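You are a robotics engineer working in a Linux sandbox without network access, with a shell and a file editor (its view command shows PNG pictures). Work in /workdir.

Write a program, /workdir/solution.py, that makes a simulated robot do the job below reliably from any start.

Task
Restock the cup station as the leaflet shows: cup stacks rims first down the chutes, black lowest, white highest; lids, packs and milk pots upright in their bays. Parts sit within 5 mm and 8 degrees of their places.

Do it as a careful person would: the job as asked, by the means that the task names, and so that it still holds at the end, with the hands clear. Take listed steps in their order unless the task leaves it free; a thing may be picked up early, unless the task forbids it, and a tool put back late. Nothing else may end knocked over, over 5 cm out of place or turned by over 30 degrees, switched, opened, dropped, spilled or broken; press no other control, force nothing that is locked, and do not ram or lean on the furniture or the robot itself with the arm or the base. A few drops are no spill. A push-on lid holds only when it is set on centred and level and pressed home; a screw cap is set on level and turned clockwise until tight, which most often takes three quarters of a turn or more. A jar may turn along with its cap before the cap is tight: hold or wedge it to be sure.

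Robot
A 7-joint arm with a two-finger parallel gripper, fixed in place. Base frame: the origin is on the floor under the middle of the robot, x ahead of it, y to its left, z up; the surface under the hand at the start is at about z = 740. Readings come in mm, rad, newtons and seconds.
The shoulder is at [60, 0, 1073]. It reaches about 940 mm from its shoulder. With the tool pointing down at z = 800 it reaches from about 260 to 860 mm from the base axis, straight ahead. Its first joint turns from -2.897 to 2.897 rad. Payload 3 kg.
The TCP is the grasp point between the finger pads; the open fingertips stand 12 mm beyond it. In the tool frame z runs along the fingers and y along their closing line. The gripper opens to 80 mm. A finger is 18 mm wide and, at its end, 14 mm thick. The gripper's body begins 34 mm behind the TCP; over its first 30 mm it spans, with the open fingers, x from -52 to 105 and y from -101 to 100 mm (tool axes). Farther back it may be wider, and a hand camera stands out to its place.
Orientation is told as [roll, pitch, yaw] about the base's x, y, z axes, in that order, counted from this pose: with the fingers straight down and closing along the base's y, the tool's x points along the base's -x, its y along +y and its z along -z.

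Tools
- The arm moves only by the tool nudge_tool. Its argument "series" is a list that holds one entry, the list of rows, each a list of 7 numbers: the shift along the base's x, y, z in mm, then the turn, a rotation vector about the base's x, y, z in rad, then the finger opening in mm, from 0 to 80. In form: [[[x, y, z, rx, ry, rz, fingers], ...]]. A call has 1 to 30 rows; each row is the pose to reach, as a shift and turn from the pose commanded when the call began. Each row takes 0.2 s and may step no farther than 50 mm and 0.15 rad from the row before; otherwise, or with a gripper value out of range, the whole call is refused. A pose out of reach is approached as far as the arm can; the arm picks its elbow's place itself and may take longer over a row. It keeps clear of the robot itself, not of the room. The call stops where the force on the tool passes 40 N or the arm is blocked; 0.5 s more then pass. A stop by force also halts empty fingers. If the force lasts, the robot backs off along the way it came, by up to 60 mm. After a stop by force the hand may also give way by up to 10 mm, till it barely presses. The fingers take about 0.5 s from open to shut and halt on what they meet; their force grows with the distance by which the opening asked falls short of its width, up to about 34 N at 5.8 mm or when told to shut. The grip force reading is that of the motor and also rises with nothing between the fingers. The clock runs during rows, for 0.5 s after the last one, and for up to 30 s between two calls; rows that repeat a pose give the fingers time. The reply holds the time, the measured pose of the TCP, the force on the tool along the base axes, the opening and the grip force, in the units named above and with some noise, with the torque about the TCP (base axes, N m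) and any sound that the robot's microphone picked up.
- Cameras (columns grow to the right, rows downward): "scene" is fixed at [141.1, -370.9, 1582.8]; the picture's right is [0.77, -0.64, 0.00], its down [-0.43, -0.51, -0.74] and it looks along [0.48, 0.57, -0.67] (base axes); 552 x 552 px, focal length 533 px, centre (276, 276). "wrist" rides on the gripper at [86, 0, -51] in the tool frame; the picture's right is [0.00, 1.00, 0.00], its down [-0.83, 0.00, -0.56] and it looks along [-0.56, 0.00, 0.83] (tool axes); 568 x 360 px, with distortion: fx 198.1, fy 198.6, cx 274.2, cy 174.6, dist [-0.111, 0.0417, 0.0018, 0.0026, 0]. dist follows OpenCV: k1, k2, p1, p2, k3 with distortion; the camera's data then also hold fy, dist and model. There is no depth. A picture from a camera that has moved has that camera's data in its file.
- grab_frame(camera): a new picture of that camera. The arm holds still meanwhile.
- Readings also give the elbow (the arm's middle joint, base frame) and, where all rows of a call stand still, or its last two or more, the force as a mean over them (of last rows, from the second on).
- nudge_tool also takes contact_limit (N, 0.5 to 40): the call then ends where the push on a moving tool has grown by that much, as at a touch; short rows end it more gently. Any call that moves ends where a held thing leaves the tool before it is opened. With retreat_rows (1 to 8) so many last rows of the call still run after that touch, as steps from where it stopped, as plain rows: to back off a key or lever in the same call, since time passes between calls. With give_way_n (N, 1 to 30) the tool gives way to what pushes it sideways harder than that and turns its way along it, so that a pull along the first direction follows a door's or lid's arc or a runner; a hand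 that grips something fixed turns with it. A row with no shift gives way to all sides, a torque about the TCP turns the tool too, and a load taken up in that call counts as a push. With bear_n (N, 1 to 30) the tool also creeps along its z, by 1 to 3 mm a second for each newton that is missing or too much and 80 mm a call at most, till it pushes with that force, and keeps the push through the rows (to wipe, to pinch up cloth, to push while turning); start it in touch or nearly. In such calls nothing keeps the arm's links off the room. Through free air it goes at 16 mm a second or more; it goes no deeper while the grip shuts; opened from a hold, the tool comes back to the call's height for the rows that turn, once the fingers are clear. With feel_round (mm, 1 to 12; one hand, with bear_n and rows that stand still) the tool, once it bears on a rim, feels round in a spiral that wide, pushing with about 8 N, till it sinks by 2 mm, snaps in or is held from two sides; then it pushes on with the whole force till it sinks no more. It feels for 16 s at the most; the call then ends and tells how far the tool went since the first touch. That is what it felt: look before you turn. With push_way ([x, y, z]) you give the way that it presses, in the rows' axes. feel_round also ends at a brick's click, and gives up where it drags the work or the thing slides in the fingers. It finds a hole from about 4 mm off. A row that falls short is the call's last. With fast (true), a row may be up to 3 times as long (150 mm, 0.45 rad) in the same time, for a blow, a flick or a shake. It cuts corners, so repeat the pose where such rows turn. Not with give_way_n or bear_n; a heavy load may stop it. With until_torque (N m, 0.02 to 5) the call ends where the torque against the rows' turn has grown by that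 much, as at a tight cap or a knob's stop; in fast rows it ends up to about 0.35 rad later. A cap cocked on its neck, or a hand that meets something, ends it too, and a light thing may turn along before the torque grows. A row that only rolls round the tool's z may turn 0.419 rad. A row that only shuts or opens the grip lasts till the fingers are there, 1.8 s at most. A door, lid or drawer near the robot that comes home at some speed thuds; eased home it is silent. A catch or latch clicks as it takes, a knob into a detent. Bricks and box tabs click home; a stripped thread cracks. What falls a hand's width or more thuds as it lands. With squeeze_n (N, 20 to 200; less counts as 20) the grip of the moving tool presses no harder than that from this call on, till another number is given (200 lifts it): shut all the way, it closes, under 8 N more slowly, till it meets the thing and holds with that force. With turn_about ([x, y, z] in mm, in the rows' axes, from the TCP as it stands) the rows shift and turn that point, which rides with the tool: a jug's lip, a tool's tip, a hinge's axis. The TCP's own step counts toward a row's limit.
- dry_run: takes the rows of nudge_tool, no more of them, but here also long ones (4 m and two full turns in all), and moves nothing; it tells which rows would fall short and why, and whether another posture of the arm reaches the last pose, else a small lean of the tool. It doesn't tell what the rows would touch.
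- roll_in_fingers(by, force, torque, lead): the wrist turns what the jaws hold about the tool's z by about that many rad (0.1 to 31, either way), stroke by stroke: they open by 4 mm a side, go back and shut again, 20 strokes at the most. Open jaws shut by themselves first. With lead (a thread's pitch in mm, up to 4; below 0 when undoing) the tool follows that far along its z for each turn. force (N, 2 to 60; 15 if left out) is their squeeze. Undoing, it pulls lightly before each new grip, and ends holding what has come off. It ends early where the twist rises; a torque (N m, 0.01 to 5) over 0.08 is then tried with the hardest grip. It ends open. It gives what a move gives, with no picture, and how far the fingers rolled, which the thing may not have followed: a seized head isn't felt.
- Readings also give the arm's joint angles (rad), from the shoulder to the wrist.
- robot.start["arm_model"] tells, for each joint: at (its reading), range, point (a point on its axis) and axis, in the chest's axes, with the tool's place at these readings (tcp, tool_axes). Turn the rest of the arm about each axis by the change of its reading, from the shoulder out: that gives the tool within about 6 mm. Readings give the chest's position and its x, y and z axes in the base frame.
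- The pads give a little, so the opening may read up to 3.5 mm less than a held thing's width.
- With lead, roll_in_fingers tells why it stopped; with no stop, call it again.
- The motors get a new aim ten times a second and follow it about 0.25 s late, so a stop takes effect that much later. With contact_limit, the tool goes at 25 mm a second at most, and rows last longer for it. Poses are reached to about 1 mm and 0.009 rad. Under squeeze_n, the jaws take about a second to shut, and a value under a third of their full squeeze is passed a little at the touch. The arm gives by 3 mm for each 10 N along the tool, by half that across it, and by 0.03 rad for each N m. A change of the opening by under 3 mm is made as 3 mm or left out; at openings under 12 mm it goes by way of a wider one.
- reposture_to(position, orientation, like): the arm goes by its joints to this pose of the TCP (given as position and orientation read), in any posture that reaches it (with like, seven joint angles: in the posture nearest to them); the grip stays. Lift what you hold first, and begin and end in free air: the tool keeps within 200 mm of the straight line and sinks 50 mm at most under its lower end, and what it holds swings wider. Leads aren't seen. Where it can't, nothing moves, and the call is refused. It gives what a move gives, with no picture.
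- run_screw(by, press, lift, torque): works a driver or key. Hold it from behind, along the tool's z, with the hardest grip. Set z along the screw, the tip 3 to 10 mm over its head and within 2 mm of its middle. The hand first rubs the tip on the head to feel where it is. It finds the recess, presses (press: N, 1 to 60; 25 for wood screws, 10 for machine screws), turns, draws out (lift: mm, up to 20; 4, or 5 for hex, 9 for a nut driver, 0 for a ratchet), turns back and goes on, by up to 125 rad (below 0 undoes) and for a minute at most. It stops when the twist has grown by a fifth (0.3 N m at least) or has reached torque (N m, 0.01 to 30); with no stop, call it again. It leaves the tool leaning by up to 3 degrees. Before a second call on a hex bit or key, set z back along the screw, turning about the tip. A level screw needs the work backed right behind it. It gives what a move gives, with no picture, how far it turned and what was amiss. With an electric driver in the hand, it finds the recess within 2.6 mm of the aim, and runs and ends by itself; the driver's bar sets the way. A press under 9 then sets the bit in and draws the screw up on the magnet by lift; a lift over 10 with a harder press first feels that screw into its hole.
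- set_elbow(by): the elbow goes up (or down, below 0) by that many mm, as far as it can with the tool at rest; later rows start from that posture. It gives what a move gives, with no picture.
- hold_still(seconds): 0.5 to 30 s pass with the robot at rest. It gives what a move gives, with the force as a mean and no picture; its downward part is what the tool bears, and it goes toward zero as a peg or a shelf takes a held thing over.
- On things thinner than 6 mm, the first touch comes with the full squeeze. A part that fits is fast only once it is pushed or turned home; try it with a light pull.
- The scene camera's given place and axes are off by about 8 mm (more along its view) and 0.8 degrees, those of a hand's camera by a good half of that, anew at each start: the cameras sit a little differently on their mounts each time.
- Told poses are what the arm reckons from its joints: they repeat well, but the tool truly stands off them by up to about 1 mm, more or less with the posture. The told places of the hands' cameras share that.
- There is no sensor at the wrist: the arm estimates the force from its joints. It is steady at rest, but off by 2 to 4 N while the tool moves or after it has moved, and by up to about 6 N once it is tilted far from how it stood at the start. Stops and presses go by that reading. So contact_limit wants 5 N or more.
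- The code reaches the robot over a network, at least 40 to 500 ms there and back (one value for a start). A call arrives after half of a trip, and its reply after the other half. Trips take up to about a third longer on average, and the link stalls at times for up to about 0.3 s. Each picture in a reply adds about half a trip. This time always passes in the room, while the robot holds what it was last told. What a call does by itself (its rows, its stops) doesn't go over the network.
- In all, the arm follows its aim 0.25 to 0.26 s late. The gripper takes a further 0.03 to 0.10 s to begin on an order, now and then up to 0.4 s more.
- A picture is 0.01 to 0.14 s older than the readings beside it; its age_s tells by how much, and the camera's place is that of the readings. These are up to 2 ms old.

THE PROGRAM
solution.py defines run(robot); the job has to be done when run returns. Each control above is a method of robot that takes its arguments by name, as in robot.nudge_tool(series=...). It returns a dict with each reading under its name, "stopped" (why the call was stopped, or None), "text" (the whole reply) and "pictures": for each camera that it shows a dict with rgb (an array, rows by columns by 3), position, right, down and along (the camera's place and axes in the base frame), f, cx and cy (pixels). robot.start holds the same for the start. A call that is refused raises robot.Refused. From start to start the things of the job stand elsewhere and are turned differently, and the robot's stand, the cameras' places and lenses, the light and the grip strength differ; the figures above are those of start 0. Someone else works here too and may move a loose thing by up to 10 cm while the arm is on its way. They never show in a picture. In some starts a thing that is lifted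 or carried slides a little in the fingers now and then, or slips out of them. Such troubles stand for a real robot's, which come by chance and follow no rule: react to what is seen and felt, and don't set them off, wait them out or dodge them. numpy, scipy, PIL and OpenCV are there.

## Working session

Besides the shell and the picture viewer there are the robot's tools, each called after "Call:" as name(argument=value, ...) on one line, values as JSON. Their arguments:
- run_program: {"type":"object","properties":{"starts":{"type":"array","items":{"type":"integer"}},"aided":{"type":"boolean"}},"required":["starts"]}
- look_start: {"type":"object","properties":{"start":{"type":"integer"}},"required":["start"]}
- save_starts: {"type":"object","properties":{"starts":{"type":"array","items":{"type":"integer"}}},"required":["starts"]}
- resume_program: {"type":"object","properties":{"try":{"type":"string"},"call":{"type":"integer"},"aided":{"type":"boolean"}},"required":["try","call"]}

Start 0 reads:
clock: 0.0
position: [338.4, 303.0, 1106.0]
orientation: [0.0, -0.002, 0.002]
wrist_force: [0.0, 0.0, 0.0]
torque: [0.0, 0.0, 0.0]
grip_width: 80.0
grip_force: 0.1
joint angles: [0.927, -0.445, -0.089, 2.433, -0.042, 1.152, 0.862]
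elbow: [29.0, -53.9, 1394.0]
chest position: [-0.0, 0.0, 1073.0]
chest axes: [[1.0, 0.0004, 0.0], [-0.0004, 1.0, 0.0], [0.0, 0.0, 1.0]]
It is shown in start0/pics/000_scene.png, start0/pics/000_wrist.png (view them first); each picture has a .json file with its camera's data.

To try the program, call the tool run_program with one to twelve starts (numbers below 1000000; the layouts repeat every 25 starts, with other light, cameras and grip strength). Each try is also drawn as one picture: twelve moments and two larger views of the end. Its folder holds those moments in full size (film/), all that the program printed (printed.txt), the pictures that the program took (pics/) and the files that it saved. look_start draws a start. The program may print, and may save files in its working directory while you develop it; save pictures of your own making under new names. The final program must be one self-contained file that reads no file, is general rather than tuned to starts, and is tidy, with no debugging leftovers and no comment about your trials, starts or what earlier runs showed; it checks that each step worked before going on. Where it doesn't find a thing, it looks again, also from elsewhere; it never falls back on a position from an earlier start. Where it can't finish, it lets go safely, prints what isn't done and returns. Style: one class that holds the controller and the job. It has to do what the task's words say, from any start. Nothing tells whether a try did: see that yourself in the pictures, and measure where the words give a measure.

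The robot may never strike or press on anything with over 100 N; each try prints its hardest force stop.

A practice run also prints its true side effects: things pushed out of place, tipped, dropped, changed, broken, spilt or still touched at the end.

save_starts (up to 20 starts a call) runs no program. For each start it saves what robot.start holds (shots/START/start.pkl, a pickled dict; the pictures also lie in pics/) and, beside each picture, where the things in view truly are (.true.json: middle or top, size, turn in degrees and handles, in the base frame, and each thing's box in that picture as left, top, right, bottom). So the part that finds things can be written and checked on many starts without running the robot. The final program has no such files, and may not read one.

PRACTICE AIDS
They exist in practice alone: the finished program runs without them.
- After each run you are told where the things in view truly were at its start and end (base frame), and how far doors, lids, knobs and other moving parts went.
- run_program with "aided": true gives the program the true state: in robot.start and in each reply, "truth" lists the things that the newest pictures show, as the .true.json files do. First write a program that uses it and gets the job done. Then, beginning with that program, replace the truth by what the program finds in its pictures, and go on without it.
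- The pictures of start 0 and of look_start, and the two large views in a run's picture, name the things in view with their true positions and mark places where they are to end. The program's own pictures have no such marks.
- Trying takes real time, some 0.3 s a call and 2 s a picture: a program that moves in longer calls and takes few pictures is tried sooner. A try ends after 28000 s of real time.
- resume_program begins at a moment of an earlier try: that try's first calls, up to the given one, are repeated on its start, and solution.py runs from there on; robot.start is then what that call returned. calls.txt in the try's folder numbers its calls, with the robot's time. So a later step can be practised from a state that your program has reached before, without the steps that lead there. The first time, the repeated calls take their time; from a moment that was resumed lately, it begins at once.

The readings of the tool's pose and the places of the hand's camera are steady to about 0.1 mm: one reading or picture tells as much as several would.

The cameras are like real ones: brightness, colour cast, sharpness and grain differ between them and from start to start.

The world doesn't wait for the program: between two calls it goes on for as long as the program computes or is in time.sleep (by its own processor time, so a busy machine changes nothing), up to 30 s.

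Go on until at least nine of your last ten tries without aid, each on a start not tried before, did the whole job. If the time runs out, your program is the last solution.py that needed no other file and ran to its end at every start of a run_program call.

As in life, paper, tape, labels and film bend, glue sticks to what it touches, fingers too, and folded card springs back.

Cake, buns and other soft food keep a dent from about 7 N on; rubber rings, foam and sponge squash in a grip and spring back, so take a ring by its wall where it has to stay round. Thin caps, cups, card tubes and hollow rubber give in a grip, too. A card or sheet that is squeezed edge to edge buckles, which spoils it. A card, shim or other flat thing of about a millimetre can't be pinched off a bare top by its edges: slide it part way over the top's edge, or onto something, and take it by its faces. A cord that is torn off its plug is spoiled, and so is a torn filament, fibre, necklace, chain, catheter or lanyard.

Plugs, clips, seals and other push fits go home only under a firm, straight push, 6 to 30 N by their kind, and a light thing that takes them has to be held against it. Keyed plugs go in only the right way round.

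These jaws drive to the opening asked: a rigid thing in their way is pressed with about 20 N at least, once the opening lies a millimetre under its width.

```bash
cd /workdir && ls -laR . | head -60 && cat start0/pics/*.json | head -150; nproc; free -g; python3 -V
```

```text
.:
total 16
drwxr-xr-x  4 agent agent 4096 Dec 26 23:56 .
drwxr-xr-x 22 root  root  4096 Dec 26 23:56 ..
drwxr-xr-x  2 agent agent 4096 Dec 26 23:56 pics
drwxr-xr-x  3 agent agent 4096 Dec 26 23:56 start0

./pics:
total 8
drwxr-xr-x 2 agent agent 4096 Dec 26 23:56 .
drwxr-xr-x 4 agent agent 4096 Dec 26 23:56 ..

./start0:
total 12
drwxr-xr-x 3 agent agent 4096 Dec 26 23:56 .
drwxr-xr-x 4 agent agent 4096 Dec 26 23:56 ..
drwxr-xr-x 2 agent agent 4096 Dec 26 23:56 pics

./start0/pics:
total 732
drwxr-xr-x 2 agent agent   4096 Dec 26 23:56 .
drwxr-xr-x 3 agent agent   4096 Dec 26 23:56 ..
-rw-r--r-- 1 agent agent    197 Jan  1  1970 000_scene.json
-rw-r--r-- 1 agent agent 411762 Jan  1  1970 000_scene.png
-rw-r--r-- 1 agent agent    269 Jan  1  1970 000_wrist.json
-rw-r--r-- 1 agent agent 316128 Jan  1  1970 000_wrist.png
{"position": [141.1, -370.9, 1582.8], "right": [0.7688, -0.6395, 0.0], "down": [-0.4274, -0.5138, -0.7439], "along": [0.4757, 0.5719, -0.6683], "f": 533.2, "cx": 276.0, "cy": 276.0, "age_s": 0.077}{"position": [251.9, 303.5, 1156.3], "right": [-0.0017, 1.0, 0.0008], "down": [0.8267, 0.001, 0.5627], "along": [0.5627, 0.0017, -0.8267], "f": 198.1, "cx": 274.2, "cy": 174.6, "fy": 198.6, "dist": [-0.111, 0.0417, 0.0018, 0.0026, 0], "model": "radial", "age_s": 0.021}2
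               total        used        free      shared  buff/cache   available
Mem:               3           0           3           0           0           3
Swap:              0           0           0
Python 3.13.15
```

View /workdir/start0/pics/000_scene.png

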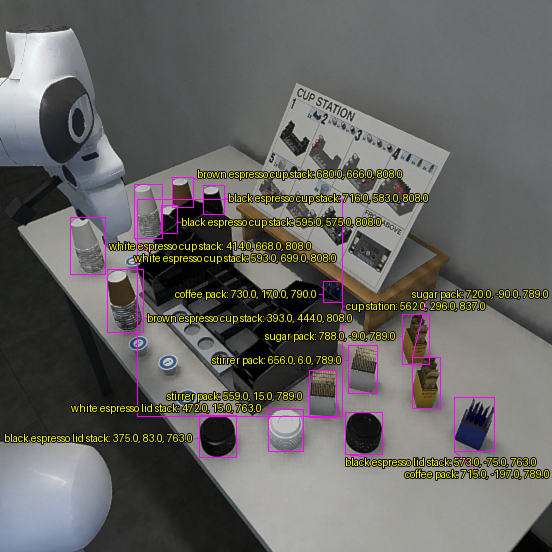

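View /workdir/start0/pics/000_wrist.png

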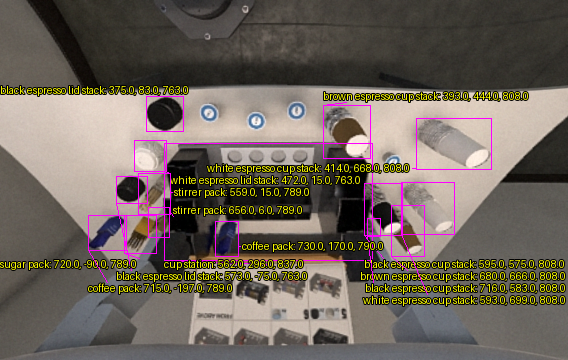

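Call:
save_starts(starts=[0,1,2,3,4,5,6,7,8,9,10,11])

```text
shots/0: start.pkl, pics/000_scene.true.json, pics/000_wrist.true.json
shots/1: start.pkl, pics/000_scene.true.json, pics/000_wrist.true.json
shots/2: start.pkl, pics/000_scene.true.json, pics/000_wrist.true.json
shots/3: start.pkl, pics/000_scene.true.json, pics/000_wrist.true.json
shots/4: start.pkl, pics/000_scene.true.json, pics/000_wrist.true.json
shots/5: start.pkl, pics/000_scene.true.json, pics/000_wrist.true.json
shots/6: start.pkl, pics/000_scene.true.json, pics/000_wrist.true.json
shots/7: start.pkl, pics/000_scene.true.json, pics/000_wrist.true.json
shots/8: start.pkl, pics/000_scene.true.json, pics/000_wrist.true.json
shots/9: start.pkl, pics/000_scene.true.json, pics/000_wrist.true.json
shots/10: start.pkl, pics/000_scene.true.json, pics/000_wrist.true.json
shots/11: start.pkl, pics/000_scene.true.json, pics/000_wrist.true.json
```

```bash
cd /workdir && ls -R shots/0; cat shots/0/pics/000_scene.true.json; echo; python3 -c "
import pickle
s=pickle.load(open('shots/0/start.pkl','rb'))
for k,v in s.items():
    if k=='pictures':
        for c,p in v.items():
            print(c,{a:(b.shape if hasattr(b,'shape') and b.ndim>1 else b) for a,b in p.items()})
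    else: print(k,v)
"; pip list 2>/dev/null
```

```text
shots/0:
pics
start.pkl

shots/0/pics:
000_scene.json
000_scene.png
000_scene.true.json
000_wrist.json
000_wrist.png
000_wrist.true.json
{"time_s": 0.0, "things": [{"name": "cup station", "centre": [562.0, 296.0, 837.0], "size": [420.0, 222.0, 194.0], "yaw": -90.0, "tilt": 0, "foot_top_z": [740.0, 934.0], "box": [137, 199, 342, 416]}, {"name": "black espresso cup stack", "centre": [595.0, 575.0, 808.0], "size": [56.0, 56.0, 136.0], "yaw": -99.0, "tilt": 0, "foot_top_z": [740.0, 875.0], "box": [161, 205, 177, 233]}, {"name": "brown espresso cup stack", "centre": [680.0, 666.0, 808.0], "size": [56.0, 56.0, 136.0], "yaw": -77.0, "tilt": 0, "foot_top_z": [740.0, 875.0], "box": [172, 177, 193, 207]}, {"name": "white espresso cup stack", "centre": [414.0, 668.0, 808.0], "size": [56.0, 56.0, 136.0], "yaw": 77.0, "tilt": 0, "foot_top_z": [740.0, 875.0], "box": [70, 217, 105, 274]}, {"name": "black espresso cup stack", "centre": [716.0, 583.0, 808.0], "size": [56.0, 56.0, 136.0], "yaw": 82.0, "tilt": 0, "foot_top_z": [740.0, 875.0], "box": [203, 185, 224, 214]}, {"name": "brown espresso cup stack", "centre": [393.0, 444.0, 808.0], "size": [56.0, 56.0, 136.0], "yaw": -60.0, "tilt": 0, "foot_top_z": [740.0, 875.0], "box": [107, 269, 143, 332]}, {"name": "white espresso cup stack", "centre": [593.0, 699.0, 808.0], "size": [56.0, 56.0, 136.0], "yaw": -90.0, "tilt": 0, "foot_top_z": [740.0, 875.0], "box": [134, 184, 162, 238]}, {"name": "black espresso lid stack", "centre": [573.0, -75.0, 763.0], "size": [61.0, 61.0, 46.0], "yaw": -31.0, "tilt": 0, "foot_top_z": [740.0, 785.0], "box": [345, 412, 382, 454]}, {"name": "white espresso lid stack", "centre": [472.0, 15.0, 763.0], "size": [61.0, 61.0, 46.0], "yaw": -101.0, "tilt": 0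, "foot_top_z": [740.0, 785.0], "box": [268, 409, 303, 451]}, {"name": "black espresso lid stack", "centre": [375.0, 83.0, 763.0], "size": [61.0, 61.0, 46.0], "yaw": -112.0, "tilt": 0, "foot_top_z": [740.0, 785.0], "box": [199, 415, 236, 457]}, {"name": "stirrer pack", "centre": [656.0, 6.0, 789.0], "size": [29.0, 44.0, 99.0], "yaw": -145.0, "tilt": 0, "foot_top_z": [740.0, 839.0], "box": [348, 345, 377, 393]}, {"name": "stirrer pack", "centre": [559.0, 15.0, 789.0], "size": [29.0, 44.0, 99.0], "yaw": -136.0, "tilt": 0, "foot_top_z": [740.0, 839.0], "box": [309, 370, 336, 417]}, {"name": "sugar pack", "centre": [788.0, -9.0, 789.0], "size": [29.0, 44.0, 99.0], "yaw": -32.0, "tilt": 0, "foot_top_z": [740.0, 839.0], "box": [402, 314, 429, 364]}, {"name": "sugar pack", "centre": [720.0, -90.0, 789.0], "size": [29.0, 44.0, 99.0], "yaw": -39.0, "tilt": 0, "foot_top_z": [740.0, 839.0], "box": [412, 357, 440, 408]}, {"name": "coffee pack", "centre": [715.0, -197.0, 789.0], "size": [29.0, 44.0, 99.0], "yaw": -161.0, "tilt": 0, "foot_top_z": [740.0, 839.0], "box": [454, 397, 494, 451]}, {"name": "coffee pack", "centre": [730.0, 170.0, 790.0], "size": [29.0, 44.0, 99.0], "yaw": 42.0, "tilt": 0, "foot_top_z": [740.0, 839.0], "box": [323, 281, 342, 302]}]}
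stopped None
text clock: 0.0
position: [338.4, 303.0, 1106.0]
orientation: [0.0, -0.002, 0.002]
wrist_force: [0.0, 0.0, 0.0]
torque: [0.0, 0.0, 0.0]
grip_width: 80.0
grip_force: 0.1
joint angles: [0.927, -0.445, -0.089, 2.433, -0.042, 1.152, 0.862]
elbow: [29.0, -53.9, 1394.0]
chest position: [-0.0, 0.0, 1073.0]
chest axes: [[1.0, 0.0004, 0.0], [-0.0004, 1.0, 0.0], [0.0, 0.0, 1.0]]
clock 0.0
position [338.4, 303.0, 1106.0]
orientation [0.0, -0.002, 0.002]
wrist_force [0.0, 0.0, 0.0]
torque [0.0, 0.0, 0.0]
grip_width 80.0
grip_force 0.1
joint angles [0.927, -0.445, -0.089, 2.433, -0.042, 1.152, 0.862]
elbow [29.0, -53.9, 1394.0]
chest position [-0.0, 0.0, 1073.0]
chest axes [[1.0, 0.0004, 0.0], [-0.0004, 1.0, 0.0], [0.0, 0.0, 1.0]]
scene {'position': array([ 141.1, -370.9, 1582.8]), 'right': array([ 0.7688, -0.6395,  0.    ]), 'down': array([-0.4274, -0.5138, -0.7439]), 'along': array([ 0.4757,  0.5719, -0.6683]), 'f': 533.2, 'cx': 276.0, 'cy': 276.0, 'age_s': 0.077, 'rgb': (552, 552, 3)}
wrist {'position': array([ 251.9,  303.5, 1156.3]), 'right': array([-1.7e-03,  1.0e+00,  8.0e-04]), 'down': array([0.8267, 0.001 , 0.5627]), 'along': array([ 0.5627,  0.0017, -0.8267]), 'f': 198.1, 'cx': 274.2, 'cy': 174.6, 'fy': 198.6, 'dist': array([-0.111 ,  0.0417,  0.0018,  0.0026,  0.    ]), 'model': 'radial', 'age_s': 0.021, 'rgb': (360, 568, 3)}
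arm_model {'at': [0.92625, -0.44541, -0.08866, 2.43299, -0.04241, 1.15209, 0.86202], 'range': [[-2.86234, 2.86234], [-1.72788, 1.72788], [-2.86234, 2.86234], [0.10472, 3.03687], [-2.86234, 2.86234], [-0.57596, 3.12414], [-3.64774, 2.07694]], 'point': [[60.0, 0.0, 0.0], [60.0, 0.0, 0.0], [-21.8, -108.8, 285.2], [28.6, -54.0, 320.6], [281.1, 235.9, 240.1], [281.1, 235.9, 240.1], [338.4, 302.8, 133.1]], 'axis': [[0.0, 0.0, 1.0], [-0.7994, 0.6008, 0.0], [-0.2589, -0.3444, 0.9024], [-0.7482, 0.6624, 0.0382], [0.5941, 0.6945, -0.4058], [-0.76, 0.6499, -0.0005], [0.0009, 0.0003, -1.0]], 'slides': [False, False, False, False, False, False, False], 'tcp': [338.5, 302.8, 33.1], 'tool_axes': [[-1.0, -0.0014, -0.0009], [-0.0014, 1.0, 0.0003], [0.0009, 0.0003, -1.0]]}
```

```bash
cd /workdir && mkdir -p v && python3 -c "
from PIL import Image
im=Image.open('shots/0/pics/000_scene.png');im.resize((1380,1380),Image.LANCZOS).save('v/a.png')
im=Image.open('shots/0/pics/000_wrist.png');im.resize((1420,900),Image.LANCZOS).save('v/b.png')
"
```

```text
(no output)
```

View /workdir/v/a.png

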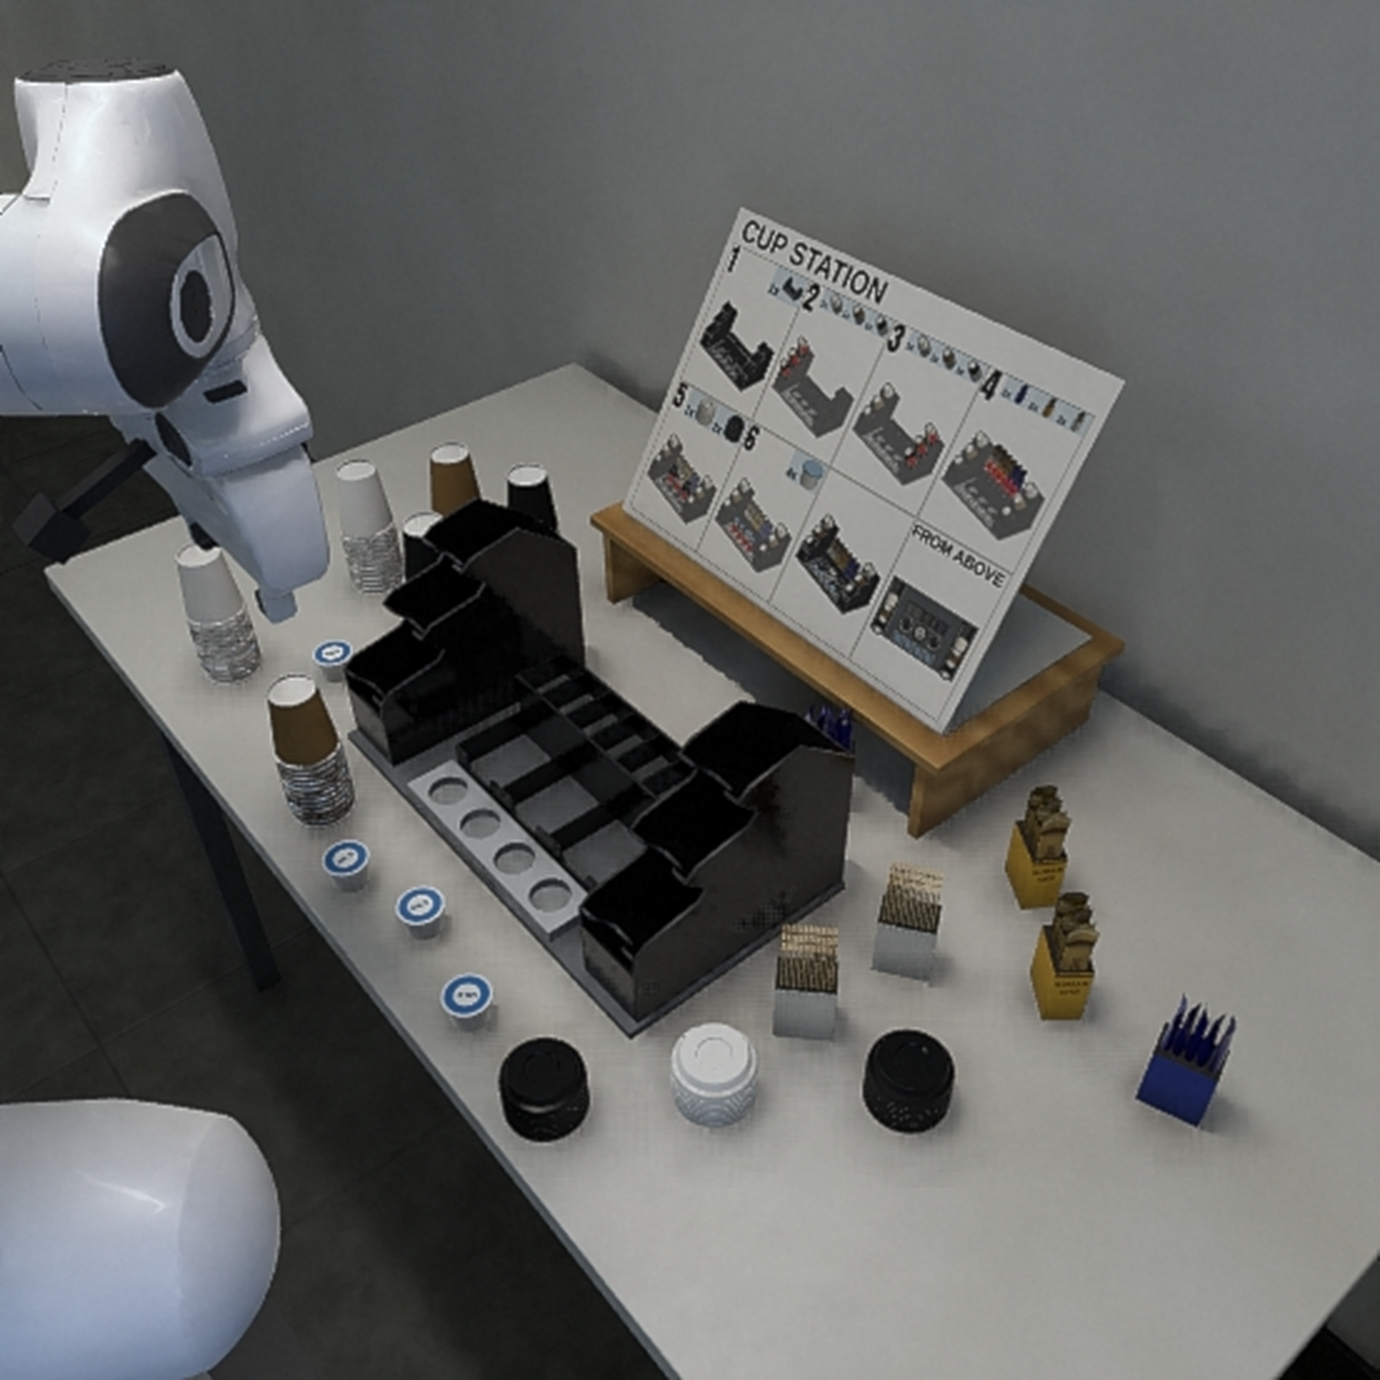

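```bash
cd /workdir && python3 -c "
from PIL import Image
W=Image.new('RGB',(552*3,552*2))
for i in range(6):
    W.paste(Image.open(f'shots/{i+1}/pics/000_scene.png'),(552*(i%3),552*(i//3)))
W.save('v/a.png')
W=Image.new('RGB',(568*3,360*3))
for i in range(9):
    W.paste(Image.open(f'shots/{i}/pics/000_wrist.png'),(568*(i%3),360*(i//3)))
W.save('v/b.png')
"
python3 -c "
import json,pickle
for i in range(12):
    s=pickle.load(open(f'shots/{i}/start.pkl','rb'))
    t=json.load(open(f'shots/{i}/pics/000_scene.true.json'))['things']
    t2=json.load(open(f'shots/{i}/pics/000_wrist.true.json'))['things']
    print(i,s['position'],s['orientation'],s['chest position'],s['pictures']['scene']['position'],[ (x['centre'],x['yaw'],x['size']) for x in t if 'station' in x['name']],len(t),len(t2), set(x['name'] for x in t+t2) if i<2 else '')
"; python3 -c "import cv2,scipy,numpy,PIL;print(cv2.__version__,scipy.__version__,numpy.__version__,PIL.__version__)"; python3 -c "import matplotlib"; python3 -c "import torch"; python3 -c "import sklearn"; which gcc g++ cc
```

```text
0 [338.4, 303.0, 1106.0] [0.0, -0.002, 0.002] [-0.0, 0.0, 1073.0] [ 141.1 -370.9 1582.8] [([562.0, 296.0, 837.0], -90.0, [420.0, 222.0, 194.0])] 16 16 {'sugar pack', 'black espresso lid stack', 'white espresso cup stack', 'white espresso lid stack', 'stirrer pack', 'coffee pack', 'brown espresso cup stack', 'black espresso cup stack', 'cup station'}
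1 [397.9, 101.0, 1070.7] [0.0, 0.0, 0.0] [-0.1, 0.1, 1073.0] [ -73.9  825.  1524.3] [([531.0, 269.0, 837.0], -91.0, [420.0, 222.0, 194.0])] 16 16 {'sugar pack', 'black espresso lid stack', 'white espresso cup stack', 'white espresso lid stack', 'stirrer pack', 'coffee pack', 'brown espresso cup stack', 'black espresso cup stack', 'cup station'}
2 [455.6, 12.5, 1081.1] [0.0, 0.0, 0.0] [-0.0, 0.0, 1072.9] [-319.3 -349.  1553.5] [([507.0, -186.0, 837.0], -136.0, [420.0, 222.0, 194.0])] 16 16 
3 [401.3, 272.4, 1041.7] [0.0, 0.0, 0.0] [0.1, 0.1, 1072.9] [ 151.7 -535.7 1402.7] [([538.0, 243.0, 837.0], -88.0, [420.0, 222.0, 194.0])] 16 16 
4 [445.3, 24.9, 1037.4] [0.0, 0.0, 0.002] [-0.1, -0.1, 1073.0] [ 144.7  953.5 1529.9] [([588.0, 260.0, 837.0], -90.0, [420.0, 222.0, 194.0])] 16 16 
5 [396.2, -244.4, 1100.5] [0.0, -0.001, 0.0] [0.0, -0.1, 1073.0] [ 441.9  675.3 1966.8] [([574.0, -208.0, 837.0], -138.0, [420.0, 222.0, 194.0])] 16 16 
6 [231.6, 406.5, 1035.4] [-0.002, 0.0, 0.0] [-0.1, 0.0, 1072.8] [ 616.  -283.7 1677.6] [([441.0, 371.0, 837.0], -45.0, [420.0, 222.0, 194.0])] 16 16 
7 [169.3, -347.9, 1065.3] [0.0, 0.0, 0.0] [0.1, 0.1, 1073.0] [ 810.6    9.8 1659.1] [([350.0, -474.0, 837.0], 180.0, [420.0, 222.0, 194.0])] 16 16 
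8 [507.0, 22.7, 1060.1] [0.0, 0.002, 0.0] [0.1, -0.1, 1072.9] [-421.4  641.7 1848. ] [([512.0, 300.0, 837.0], -45.0, [420.0, 222.0, 194.0])] 16 16 
9 [437.9, 208.8, 1033.4] [0.0, 0.0, 0.0] [0.0, 0.1, 1072.9] [ 195.8 -588.6 1536.1] [([474.0, 150.0, 837.0], -90.0, [420.0, 222.0, 194.0])] 16 16 
10 [482.4, -151.0, 1015.0] [-0.005, 0.005, 0.0] [-0.1, 0.0, 1073.2] [ 177.2  804.4 1592. ] [([568.0, 192.0, 837.0], -89.0, [420.0, 222.0, 194.0])] 16 16 
11 [548.6, 67.5, 1014.6] [0.0, 0.0, 0.0] [-0.1, -0.0, 1073.0] [-263.6  747.2 1404.5] [([506.0, 369.0, 837.0], -44.0, [420.0, 222.0, 194.0])] 16 16 
4.12.0 1.16.1 2.3.5 12.3.0Traceback (most recent call last):
  File "<string>", line 1, in <module>
    import matplotlib
ModuleNotFoundError: No module named 'matplotlib'
Traceback (most recent call last):
  File "<string>", line 1, in <module>
    import torch
ModuleNotFoundError: No module named 'torch'
Traceback (most recent call last):
  File "<string>", line 1, in <module>
    import sklearn
ModuleNotFoundError: No module named 'sklearn'
which: no gcc in (/usr/local/sbin:/usr/local/bin:/usr/sbin:/usr/bin:/sbin:/bin)
which: no g++ in (/usr/local/sbin:/usr/local/bin:/usr/sbin:/usr/bin:/sbin:/bin)
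which: no cc in (/usr/local/sbin:/usr/local/bin:/usr/sbin:/usr/bin:/sbin:/bin)
```

View /workdir/v/a.png

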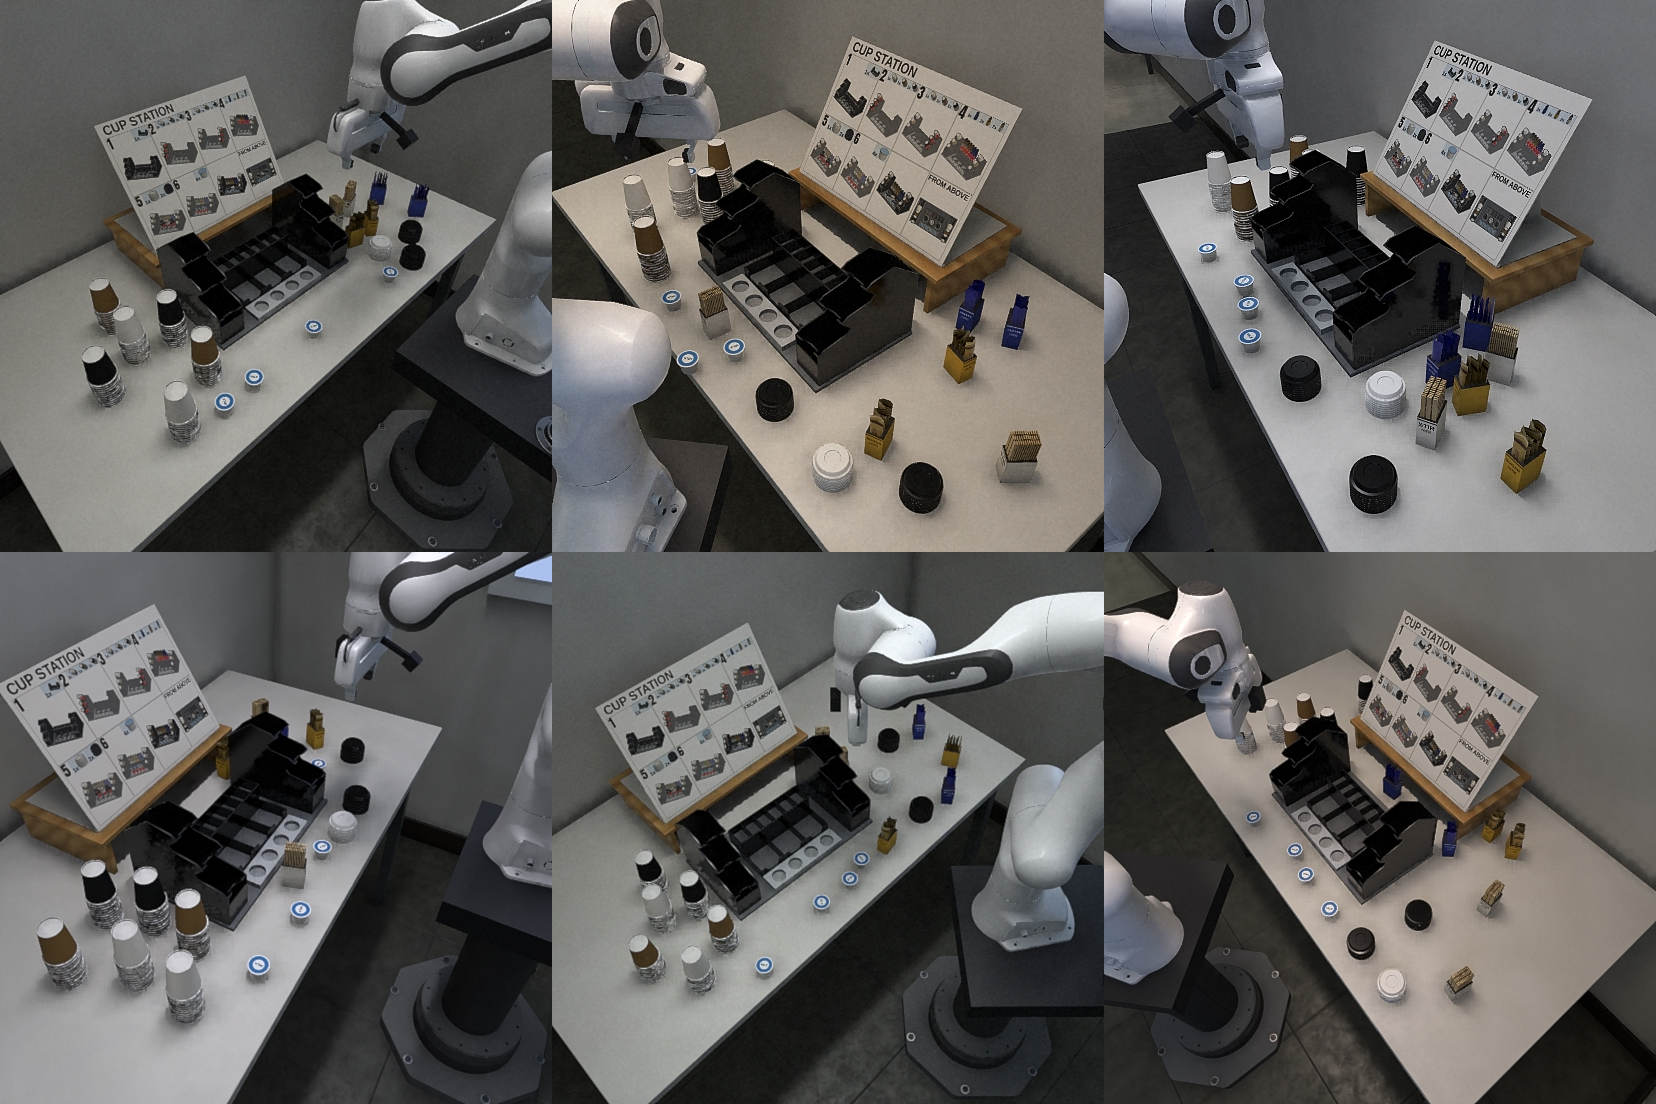

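View /workdir/v/b.png

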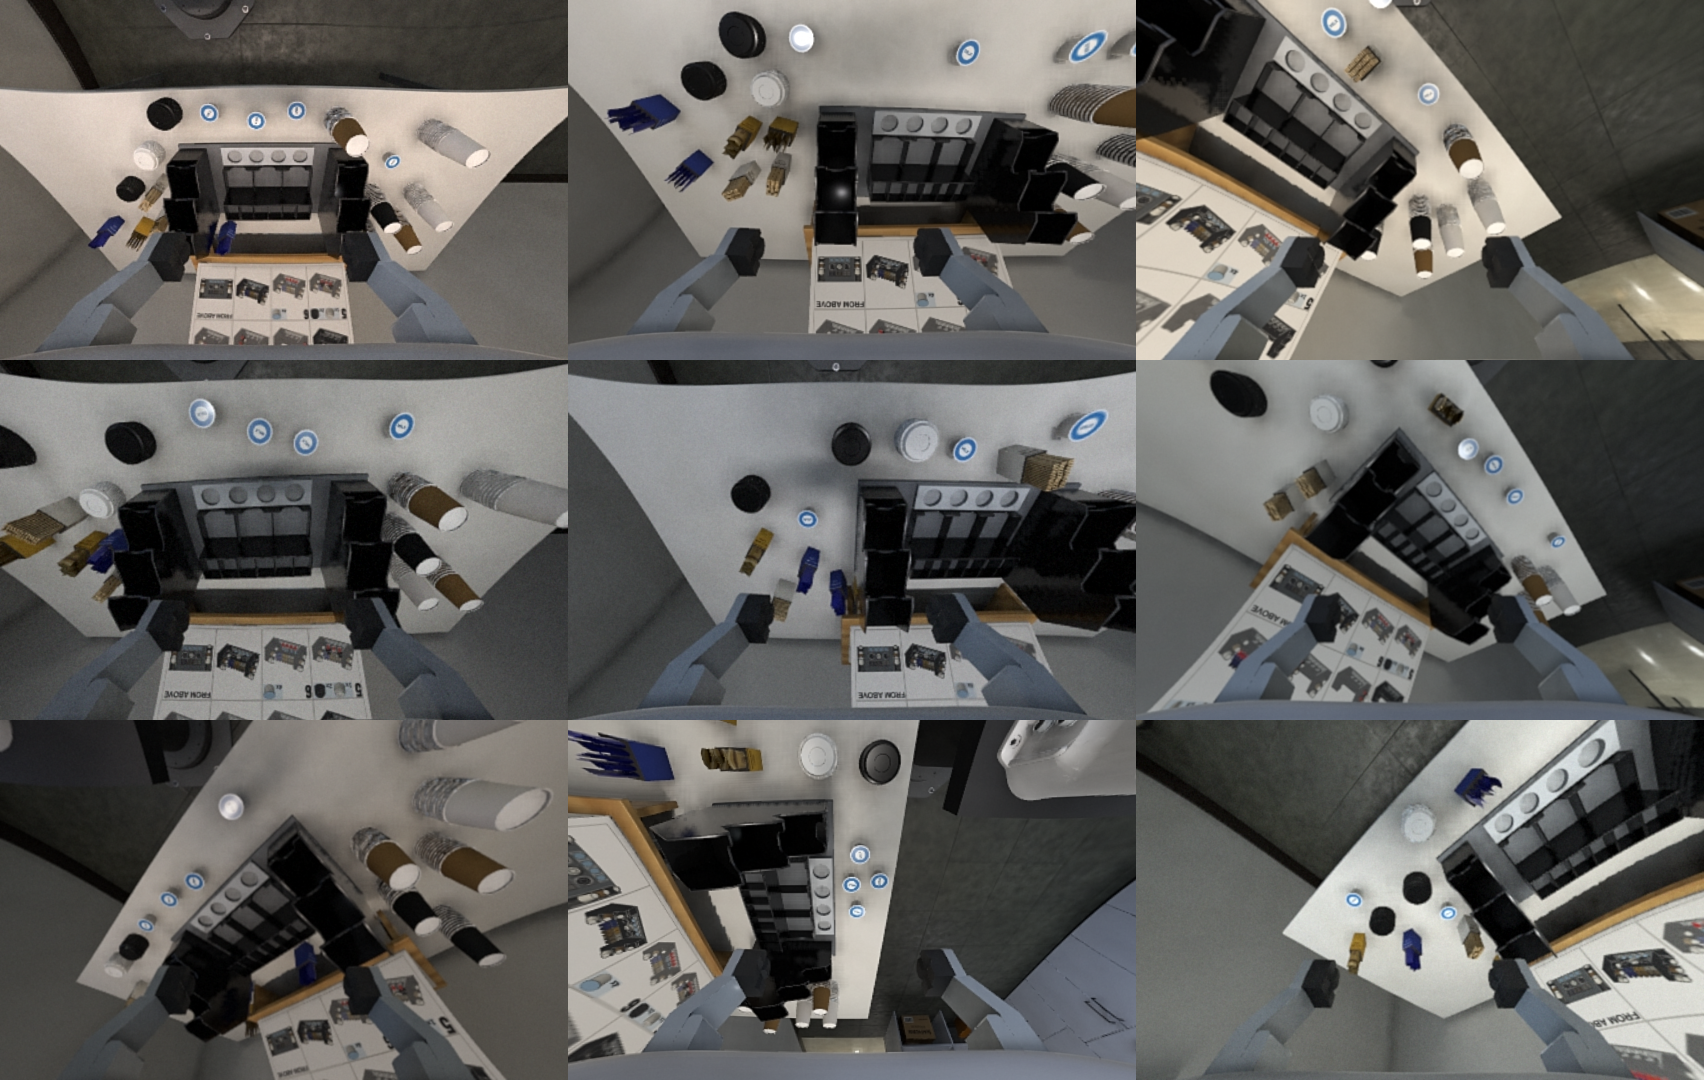

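Call:
look_start(start=3)

```text
clock: 0.0
position: [401.3, 272.4, 1041.7]
orientation: [0.0, 0.0, 0.0]
wrist_force: [0.0, 0.0, 0.0]
torque: [0.0, 0.0, 0.0]
grip_width: 80.0
grip_force: 0.0
joint angles: [0.675, -0.298, -0.002, 2.475, 0.0, 0.965, 0.674]
elbow: [49.2, -9.0, 1399.1]
chest position: [0.1, 0.1, 1072.9]
chest axes: [[1.0, 0.0, 0.0], [0.0, 1.0, 0.0], [0.0, 0.0, 1.0]]
pictures: runs/002_start3/pics/000_scene.png, runs/002_start3/pics/000_wrist.png
```

Call:
save_starts(starts=[12,13,14,15,16,17,18,19,20,21,22,23,24,25,26,27,28,29,30,31])

```text
shots/12: start.pkl, pics/000_scene.true.json, pics/000_wrist.true.json
shots/13: start.pkl, pics/000_scene.true.json, pics/000_wrist.true.json
shots/14: start.pkl, pics/000_scene.true.json, pics/000_wrist.true.json
shots/15: start.pkl, pics/000_scene.true.json, pics/000_wrist.true.json
shots/16: start.pkl, pics/000_scene.true.json, pics/000_wrist.true.json
shots/17: start.pkl, pics/000_scene.true.json, pics/000_wrist.true.json
shots/18: start.pkl, pics/000_scene.true.json, pics/000_wrist.true.json
shots/19: start.pkl, pics/000_scene.true.json, pics/000_wrist.true.json
shots/20: start.pkl, pics/000_scene.true.json, pics/000_wrist.true.json
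shots/21: start.pkl, pics/000_scene.true.json, pics/000_wrist.true.json
shots/22: start.pkl, pics/000_scene.true.json, pics/000_wrist.true.json
shots/23: start.pkl, pics/000_scene.true.json, pics/000_wrist.true.json
shots/24: start.pkl, pics/000_scene.true.json, pics/000_wrist.true.json
shots/25: start.pkl, pics/000_scene.true.json, pics/000_wrist.true.json
shots/26: start.pkl, pics/000_scene.true.json, pics/000_wrist.true.json
shots/27: start.pkl, pics/000_scene.true.json, pics/000_wrist.true.json
shots/28: start.pkl, pics/000_scene.true.json, pics/000_wrist.true.json
shots/29: start.pkl, pics/000_scene.true.json, pics/000_wrist.true.json
shots/30: start.pkl, pics/000_scene.true.json, pics/000_wrist.true.json
shots/31: start.pkl, pics/000_scene.true.json, pics/000_wrist.true.json
```

```bash
cd /workdir && ls runs/*/pics; python3 -c "
import json,pickle,numpy as np
for i in range(32):
    s=pickle.load(open(f'shots/{i}/start.pkl','rb'))
    t=json.load(open(f'shots/{i}/pics/000_scene.true.json'))['things']
    t2=json.load(open(f'shots/{i}/pics/000_wrist.true.json'))['things']
    st=[x for x in t if 'station' in x['name']][0]
    from collections import Counter
    c=Counter(x['name'] for x in t)
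    print(i,s['position'],s['pictures']['scene']['position'],round(s['pictures']['scene']['f']),s['pictures']['scene']['rgb'].shape[:2], st['centre'],st['yaw'],len(t),len(t2), 'maxr',max(int(np.hypot(x['centre'][0]-60,x['centre'][1])) for x in t),'minr',min(int(np.hypot(x['centre'][0]-60,x['centre'][1])) for x in t), sorted(c.values()))
print(c)
for i in range(0,32,4):
    s=pickle.load(open(f'shots/{i}/start.pkl','rb'));p=s['pictures']['wrist'];print(p['f'],p['fy'],p['cx'],p['cy'],p['dist'],p['position']-s['position'],p['along'],p['rgb'].shape)
"
```

```text
000_scene.json
000_scene.png
000_wrist.json
000_wrist.png
0 [338.4, 303.0, 1106.0] [ 141.1 -370.9 1582.8] 533 (552, 552) [562.0, 296.0, 837.0] -90.0 16 16 maxr 909 minr 325 [1, 1, 2, 2, 2, 2, 2, 2, 2]
1 [397.9, 101.0, 1070.7] [ -73.9  825.  1524.3] 447 (552, 552) [531.0, 269.0, 837.0] -91.0 16 16 maxr 848 minr 244 [1, 1, 2, 2, 2, 2, 2, 2, 2]
2 [455.6, 12.5, 1081.1] [-319.3 -349.  1553.5] 594 (552, 552) [507.0, -186.0, 837.0] -136.0 16 16 maxr 792 minr 264 [1, 1, 2, 2, 2, 2, 2, 2, 2]
3 [401.3, 272.4, 1041.7] [ 151.7 -535.7 1402.7] 559 (552, 552) [538.0, 243.0, 837.0] -88.0 16 16 maxr 869 minr 303 [1, 1, 2, 2, 2, 2, 2, 2, 2]
4 [445.3, 24.9, 1037.4] [ 144.7  953.5 1529.9] 538 (552, 552) [588.0, 260.0, 837.0] -90.0 16 16 maxr 909 minr 355 [1, 1, 2, 2, 2, 2, 2, 2, 2]
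5 [396.2, -244.4, 1100.5] [ 441.9  675.3 1966.8] 608 (552, 552) [574.0, -208.0, 837.0] -138.0 16 16 maxr 802 minr 317 [1, 1, 2, 2, 2, 2, 2, 2, 2]
6 [231.6, 406.5, 1035.4] [ 616.  -283.7 1677.6] 438 (552, 552) [441.0, 371.0, 837.0] -45.0 16 16 maxr 882 minr 468 [1, 1, 2, 2, 2, 2, 2, 2, 2]
7 [169.3, -347.9, 1065.3] [ 810.6    9.8 1659.1] 488 (552, 552) [350.0, -474.0, 837.0] 180.0 16 16 maxr 918 minr 289 [1, 1, 2, 2, 2, 2, 2, 2, 2]
8 [507.0, 22.7, 1060.1] [-421.4  641.7 1848. ] 612 (552, 552) [512.0, 300.0, 837.0] -45.0 16 16 maxr 875 minr 373 [1, 1, 2, 2, 2, 2, 2, 2, 2]
9 [437.9, 208.8, 1033.4] [ 195.8 -588.6 1536.1] 525 (552, 552) [474.0, 150.0, 837.0] -90.0 16 16 maxr 775 minr 290 [1, 1, 2, 2, 2, 2, 2, 2, 2]
10 [482.4, -151.0, 1015.0] [ 177.2  804.4 1592. ] 547 (552, 552) [568.0, 192.0, 837.0] -89.0 16 16 maxr 910 minr 332 [1, 1, 2, 2, 2, 2, 2, 2, 2]
11 [548.6, 67.5, 1014.6] [-263.6  747.2 1404.5] 494 (552, 552) [506.0, 369.0, 837.0] -44.0 16 16 maxr 892 minr 488 [1, 1, 2, 2, 2, 2, 2, 2, 2]
12 [279.2, 390.5, 1025.6] [ 746.7 -266.5 1606.9] 470 (552, 552) [441.0, 371.0, 837.0] -45.0 16 16 maxr 883 minr 483 [1, 1, 2, 2, 2, 2, 2, 2, 2]
13 [331.6, 417.2, 1010.3] [ 767.4 -447.2 1401.7] 587 (552, 552) [490.0, 402.0, 837.0] -43.0 16 16 maxr 805 minr 419 [1, 1, 2, 2, 2, 2, 2, 2, 2]
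14 [406.4, 265.6, 1080.9] [ 136.6 -458.3 1494.2] 520 (552, 552) [474.0, 250.0, 837.0] -90.0 16 16 maxr 917 minr 220 [1, 1, 2, 2, 2, 2, 2, 2, 2]
15 [56.6, 513.6, 1114.3] [ 640.8 -333.8 1537.9] 500 (552, 552) [454.0, 461.0, 837.0] -53.0 16 16 maxr 849 minr 416 [1, 1, 2, 2, 2, 2, 2, 2, 2]
16 [367.5, 422.4, 1033.9] [ 616.6 -453.6 1516. ] 545 (552, 552) [461.0, 407.0, 837.0] -44.0 16 16 maxr 869 minr 426 [1, 1, 2, 2, 2, 2, 2, 2, 2]
17 [376.2, 414.6, 1059.5] [ 409.3 -501.4 1492.2] 512 (552, 552) [462.0, 375.0, 837.0] -44.0 16 16 maxr 867 minr 501 [1, 1, 2, 2, 2, 2, 2, 2, 2]
18 [385.6, 79.4, 1096.0] [  37.2 -521.6 1429.3] 482 (552, 552) [473.0, 151.0, 837.0] -91.0 16 16 maxr 781 minr 325 [1, 1, 2, 2, 2, 2, 2, 2, 2]
19 [400.6, 223.6, 1006.4] [-789.3  346.7 1595.6] 638 (552, 552) [459.0, 451.0, 837.0] -42.0 16 16 maxr 891 minr 420 [1, 1, 2, 2, 2, 2, 2, 2, 2]
20 [483.1, 44.6, 1023.8] [-274.7 -252.  1459.6] 500 (552, 552) [589.0, -229.0, 837.0] -137.0 16 16 maxr 903 minr 386 [1, 1, 2, 2, 2, 2, 2, 2, 2]
21 [174.5, 502.8, 1043.2] [ 179.8 -530.7 1379.9] 564 (552, 552) [507.0, 259.0, 837.0] -93.0 16 16 maxr 851 minr 247 [1, 1, 2, 2, 2, 2, 2, 2, 2]
22 [522.3, -76.1, 1101.3] [ -13.8  861.  1973.7] 754 (552, 552) [524.0, 200.0, 837.0] -90.0 16 16 maxr 870 minr 287 [1, 1, 2, 2, 2, 2, 2, 2, 2]
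23 [409.4, 260.0, 1016.4] [ 226.5 -345.8 1692.4] 499 (552, 552) [502.0, 211.0, 837.0] -86.0 16 16 maxr 828 minr 246 [1, 1, 2, 2, 2, 2, 2, 2, 2]
24 [387.8, 128.8, 1075.8] [-222.9  427.8 1522.9] 481 (552, 552) [498.0, 292.0, 837.0] -48.0 16 16 maxr 835 minr 435 [1, 1, 2, 2, 2, 2, 2, 2, 2]
25 [397.3, 394.3, 1017.5] [ 253.4 -519.6 1467.6] 559 (552, 552) [562.0, 295.0, 837.0] -90.0 16 16 maxr 909 minr 325 [1, 1, 2, 2, 2, 2, 2, 2, 2]
26 [211.3, 492.5, 1077.1] [ 146.2 -451.3 1555.3] 499 (552, 552) [531.0, 269.0, 837.0] -91.0 16 16 maxr 848 minr 244 [1, 1, 2, 2, 2, 2, 2, 2, 2]
27 [380.2, -301.2, 1093.9] [ 770.4  710.8 1954. ] 758 (552, 552) [507.0, -186.0, 837.0] -136.0 16 16 maxr 792 minr 264 [1, 1, 2, 2, 2, 2, 2, 2, 2]
28 [392.1, -119.0, 1106.9] [-218.6 1275.2 2072.1] 758 (552, 552) [538.0, 243.0, 837.0] -88.0 16 16 maxr 869 minr 303 [1, 1, 2, 2, 2, 2, 2, 2, 2]
29 [434.2, -40.2, 1013.1] [-330.2 1296.7 2050.4] 758 (552, 552) [588.0, 260.0, 837.0] -90.0 16 16 maxr 909 minr 355 [1, 1, 2, 2, 2, 2, 2, 2, 2]
30 [340.2, -346.1, 1062.7] [ 594.1  387.8 1735. ] 463 (552, 552) [574.0, -208.0, 837.0] -138.0 16 16 maxr 802 minr 317 [1, 1, 2, 2, 2, 2, 2, 2, 2]
31 [496.1, 47.5, 1090.2] [-314.5  565.4 1518. ] 404 (552, 552) [441.0, 371.0, 837.0] -45.0 16 16 maxr 882 minr 468 [1, 1, 2, 2, 2, 2, 2, 2, 2]
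Counter({'black espresso cup stack': 2, 'brown espresso cup stack': 2, 'white espresso cup stack': 2, 'black espresso lid stack': 2, 'stirrer pack': 2, 'sugar pack': 2, 'coffee pack': 2, 'cup station': 1, 'white espresso lid stack': 1})
198.1 198.6 274.2 174.6 [-0.111   0.0417  0.0018  0.0026  0.    ] [-86.5   0.5  50.3] [ 0.5627  0.0017 -0.8267] (360, 568, 3)
198.1 198.6 274.2 174.6 [-0.111   0.0417  0.0018  0.0026  0.    ] [-85.5  -0.1  50.2] [ 5.620e-01 -3.000e-04 -8.271e-01] (360, 568, 3)
198.1 198.6 274.2 174.6 [-0.111   0.0417  0.0018  0.0026  0.    ] [-87.   -0.2  50.2] [ 0.5605 -0.0013 -0.8281] (360, 568, 3)
198.1 198.6 274.2 174.6 [-0.111   0.0417  0.0018  0.0026  0.    ] [-85.4   0.4  50.1] [ 0.5609 -0.0011 -0.8279] (360, 568, 3)
198.1 198.6 274.2 174.6 [-0.111   0.0417  0.0018  0.0026  0.    ] [-86.   -0.5  50.2] [ 0.5627  0.0017 -0.8267] (360, 568, 3)
198.1 198.6 274.2 174.6 [-0.111   0.0417  0.0018  0.0026  0.    ] [-86.7   0.6  50.4] [ 0.5619  0.0021 -0.8273] (360, 568, 3)
198.1 198.6 274.2 174.6 [-0.111   0.0417  0.0018  0.0026  0.    ] [-86.5  -0.6  50.3] [ 0.5622  0.0019 -0.827 ] (360, 568, 3)
198.1 198.6 274.2 174.6 [-0.111   0.0417  0.0018  0.0026  0.    ] [-87.1   0.3  50.1] [ 5.635e-01 -7.000e-04 -8.261e-01] (360, 568, 3)
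```

View /workdir/runs/002_start3/pics/000_scene.png

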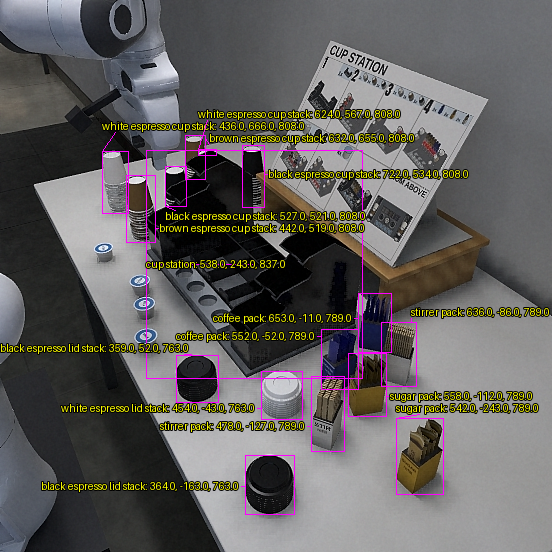

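```bash
cd /workdir && cat > base.py <<'EOF'
import numpy as np, pickle, time
from scipy.spatial.transform import Rotation as Rot
R0 = np.diag([-1.0, 1.0, -1.0])
def Rz(a): return Rot.from_rotvec([0,0,a]).as_matrix()
def Rx(a): return Rot.from_rotvec([a,0,0]).as_matrix()
def Ry(a): return Rot.from_rotvec([0,a,0]).as_matrix()
class Base:
    def __init__(s, robot):
        s.robot = robot; s.r = robot.start; s.grip = s.r['grip_width']
        s.p, s.R = s.meas(); s.shots=[]
    def meas(s):
        return np.array(s.r['position'],float), Rot.from_euler('xyz', s.r['orientation']).as_matrix() @ R0
    def go(s, p, R, grip=None, step=45, astep=0.13, **kw):
        p=np.array(p,float)
        if grip is not None: s.grip=grip
        while True:
            d = p - s.p; rv = Rot.from_matrix(R @ s.R.T).as_rotvec()
            n = max(1, int(np.ceil(max(np.linalg.norm(d)/step, np.linalg.norm(rv)/astep))))
            m = min(n, 30)
            rows = [list(map(float,list(d*k/n) + list(rv*k/n) + [s.grip])) for k in range(1, m+1)]
            s.r = s.robot.nudge_tool(series=[rows], **kw)
            s.p = s.p + d*m/n; s.R = Rot.from_rotvec(rv*m/n).as_matrix() @ s.R
            pm,Rm = s.meas()
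            if s.r['stopped'] or np.linalg.norm(pm-s.p)>3:
                print('STOP', s.r['text'], 'wanted', s.p); s.p, s.R = pm,Rm; return False
            if m == n: return True
    def snap(s, cam='wrist'):
        r = s.robot.grab_frame(camera=cam)
        s.shots.append(r); return r
    def save(s):
        pickle.dump(s.shots, open('shots.pkl','wb'))
EOF
cat > ex1.py <<'EOF'
def run(robot):
    b = Base(robot)
    st=[t for t in robot.start['truth'] if t['name']=='cup station'][0]
    print(robot.start['truth'])
    c=np.array(st['centre']); c[2]=740; S=Rz(np.radians(st['yaw']))
    RS = S@Rz(np.pi/2)@R0
    def pose(cam, yaw, pitch):
        # pitch: camera axis angle from straight down toward forward
        R = S@Rz(np.pi/2+np.radians(yaw))@Ry(-np.radians(pitch-34.2))@R0
        return c+S@np.array(cam,float)-R@np.array([86,0,-51.]), R
    first=True
    for cam,yaw,pitch in [((0,-50,400),0,10),((0,-50,300),0,10),((0,-50,300),80,10),((0,-50,300),-80,10),((0,-120,220),0,34),((0,60,330),0,60),((0,100,290),0,60),((60,120,250),0,50),((-60,120,250),0,50),((0,-50,350),0,30),
        ((-175,-120,290),0,34),((175,-120,290),0,34),((0,0,260),90,45),((0,0,260),-90,45),((0,-40,200),0,20)]:
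        p,R=pose(cam,yaw,pitch)
        b.go(p,R)
        if first: print(b.r.keys(), b.r['pictures'].keys() if 'pictures' in b.r else None, b.r['text']); 
        r=b.snap()
        if first: print(r.keys(), r['text'], r['pictures'].keys()); first=False
        print(cam,yaw,pitch,np.round(p),r['position'],r['joint angles'], r['clock'])
    print(robot.dry_run(series=[[[900,0,0,0,0,0,80]]]))
    b.go(b.p+[0,0,200],b.R)
    b.snap('scene')
    b.save()
EOF
cat base.py ex1.py > solution.py
```

```text
(no output)
```

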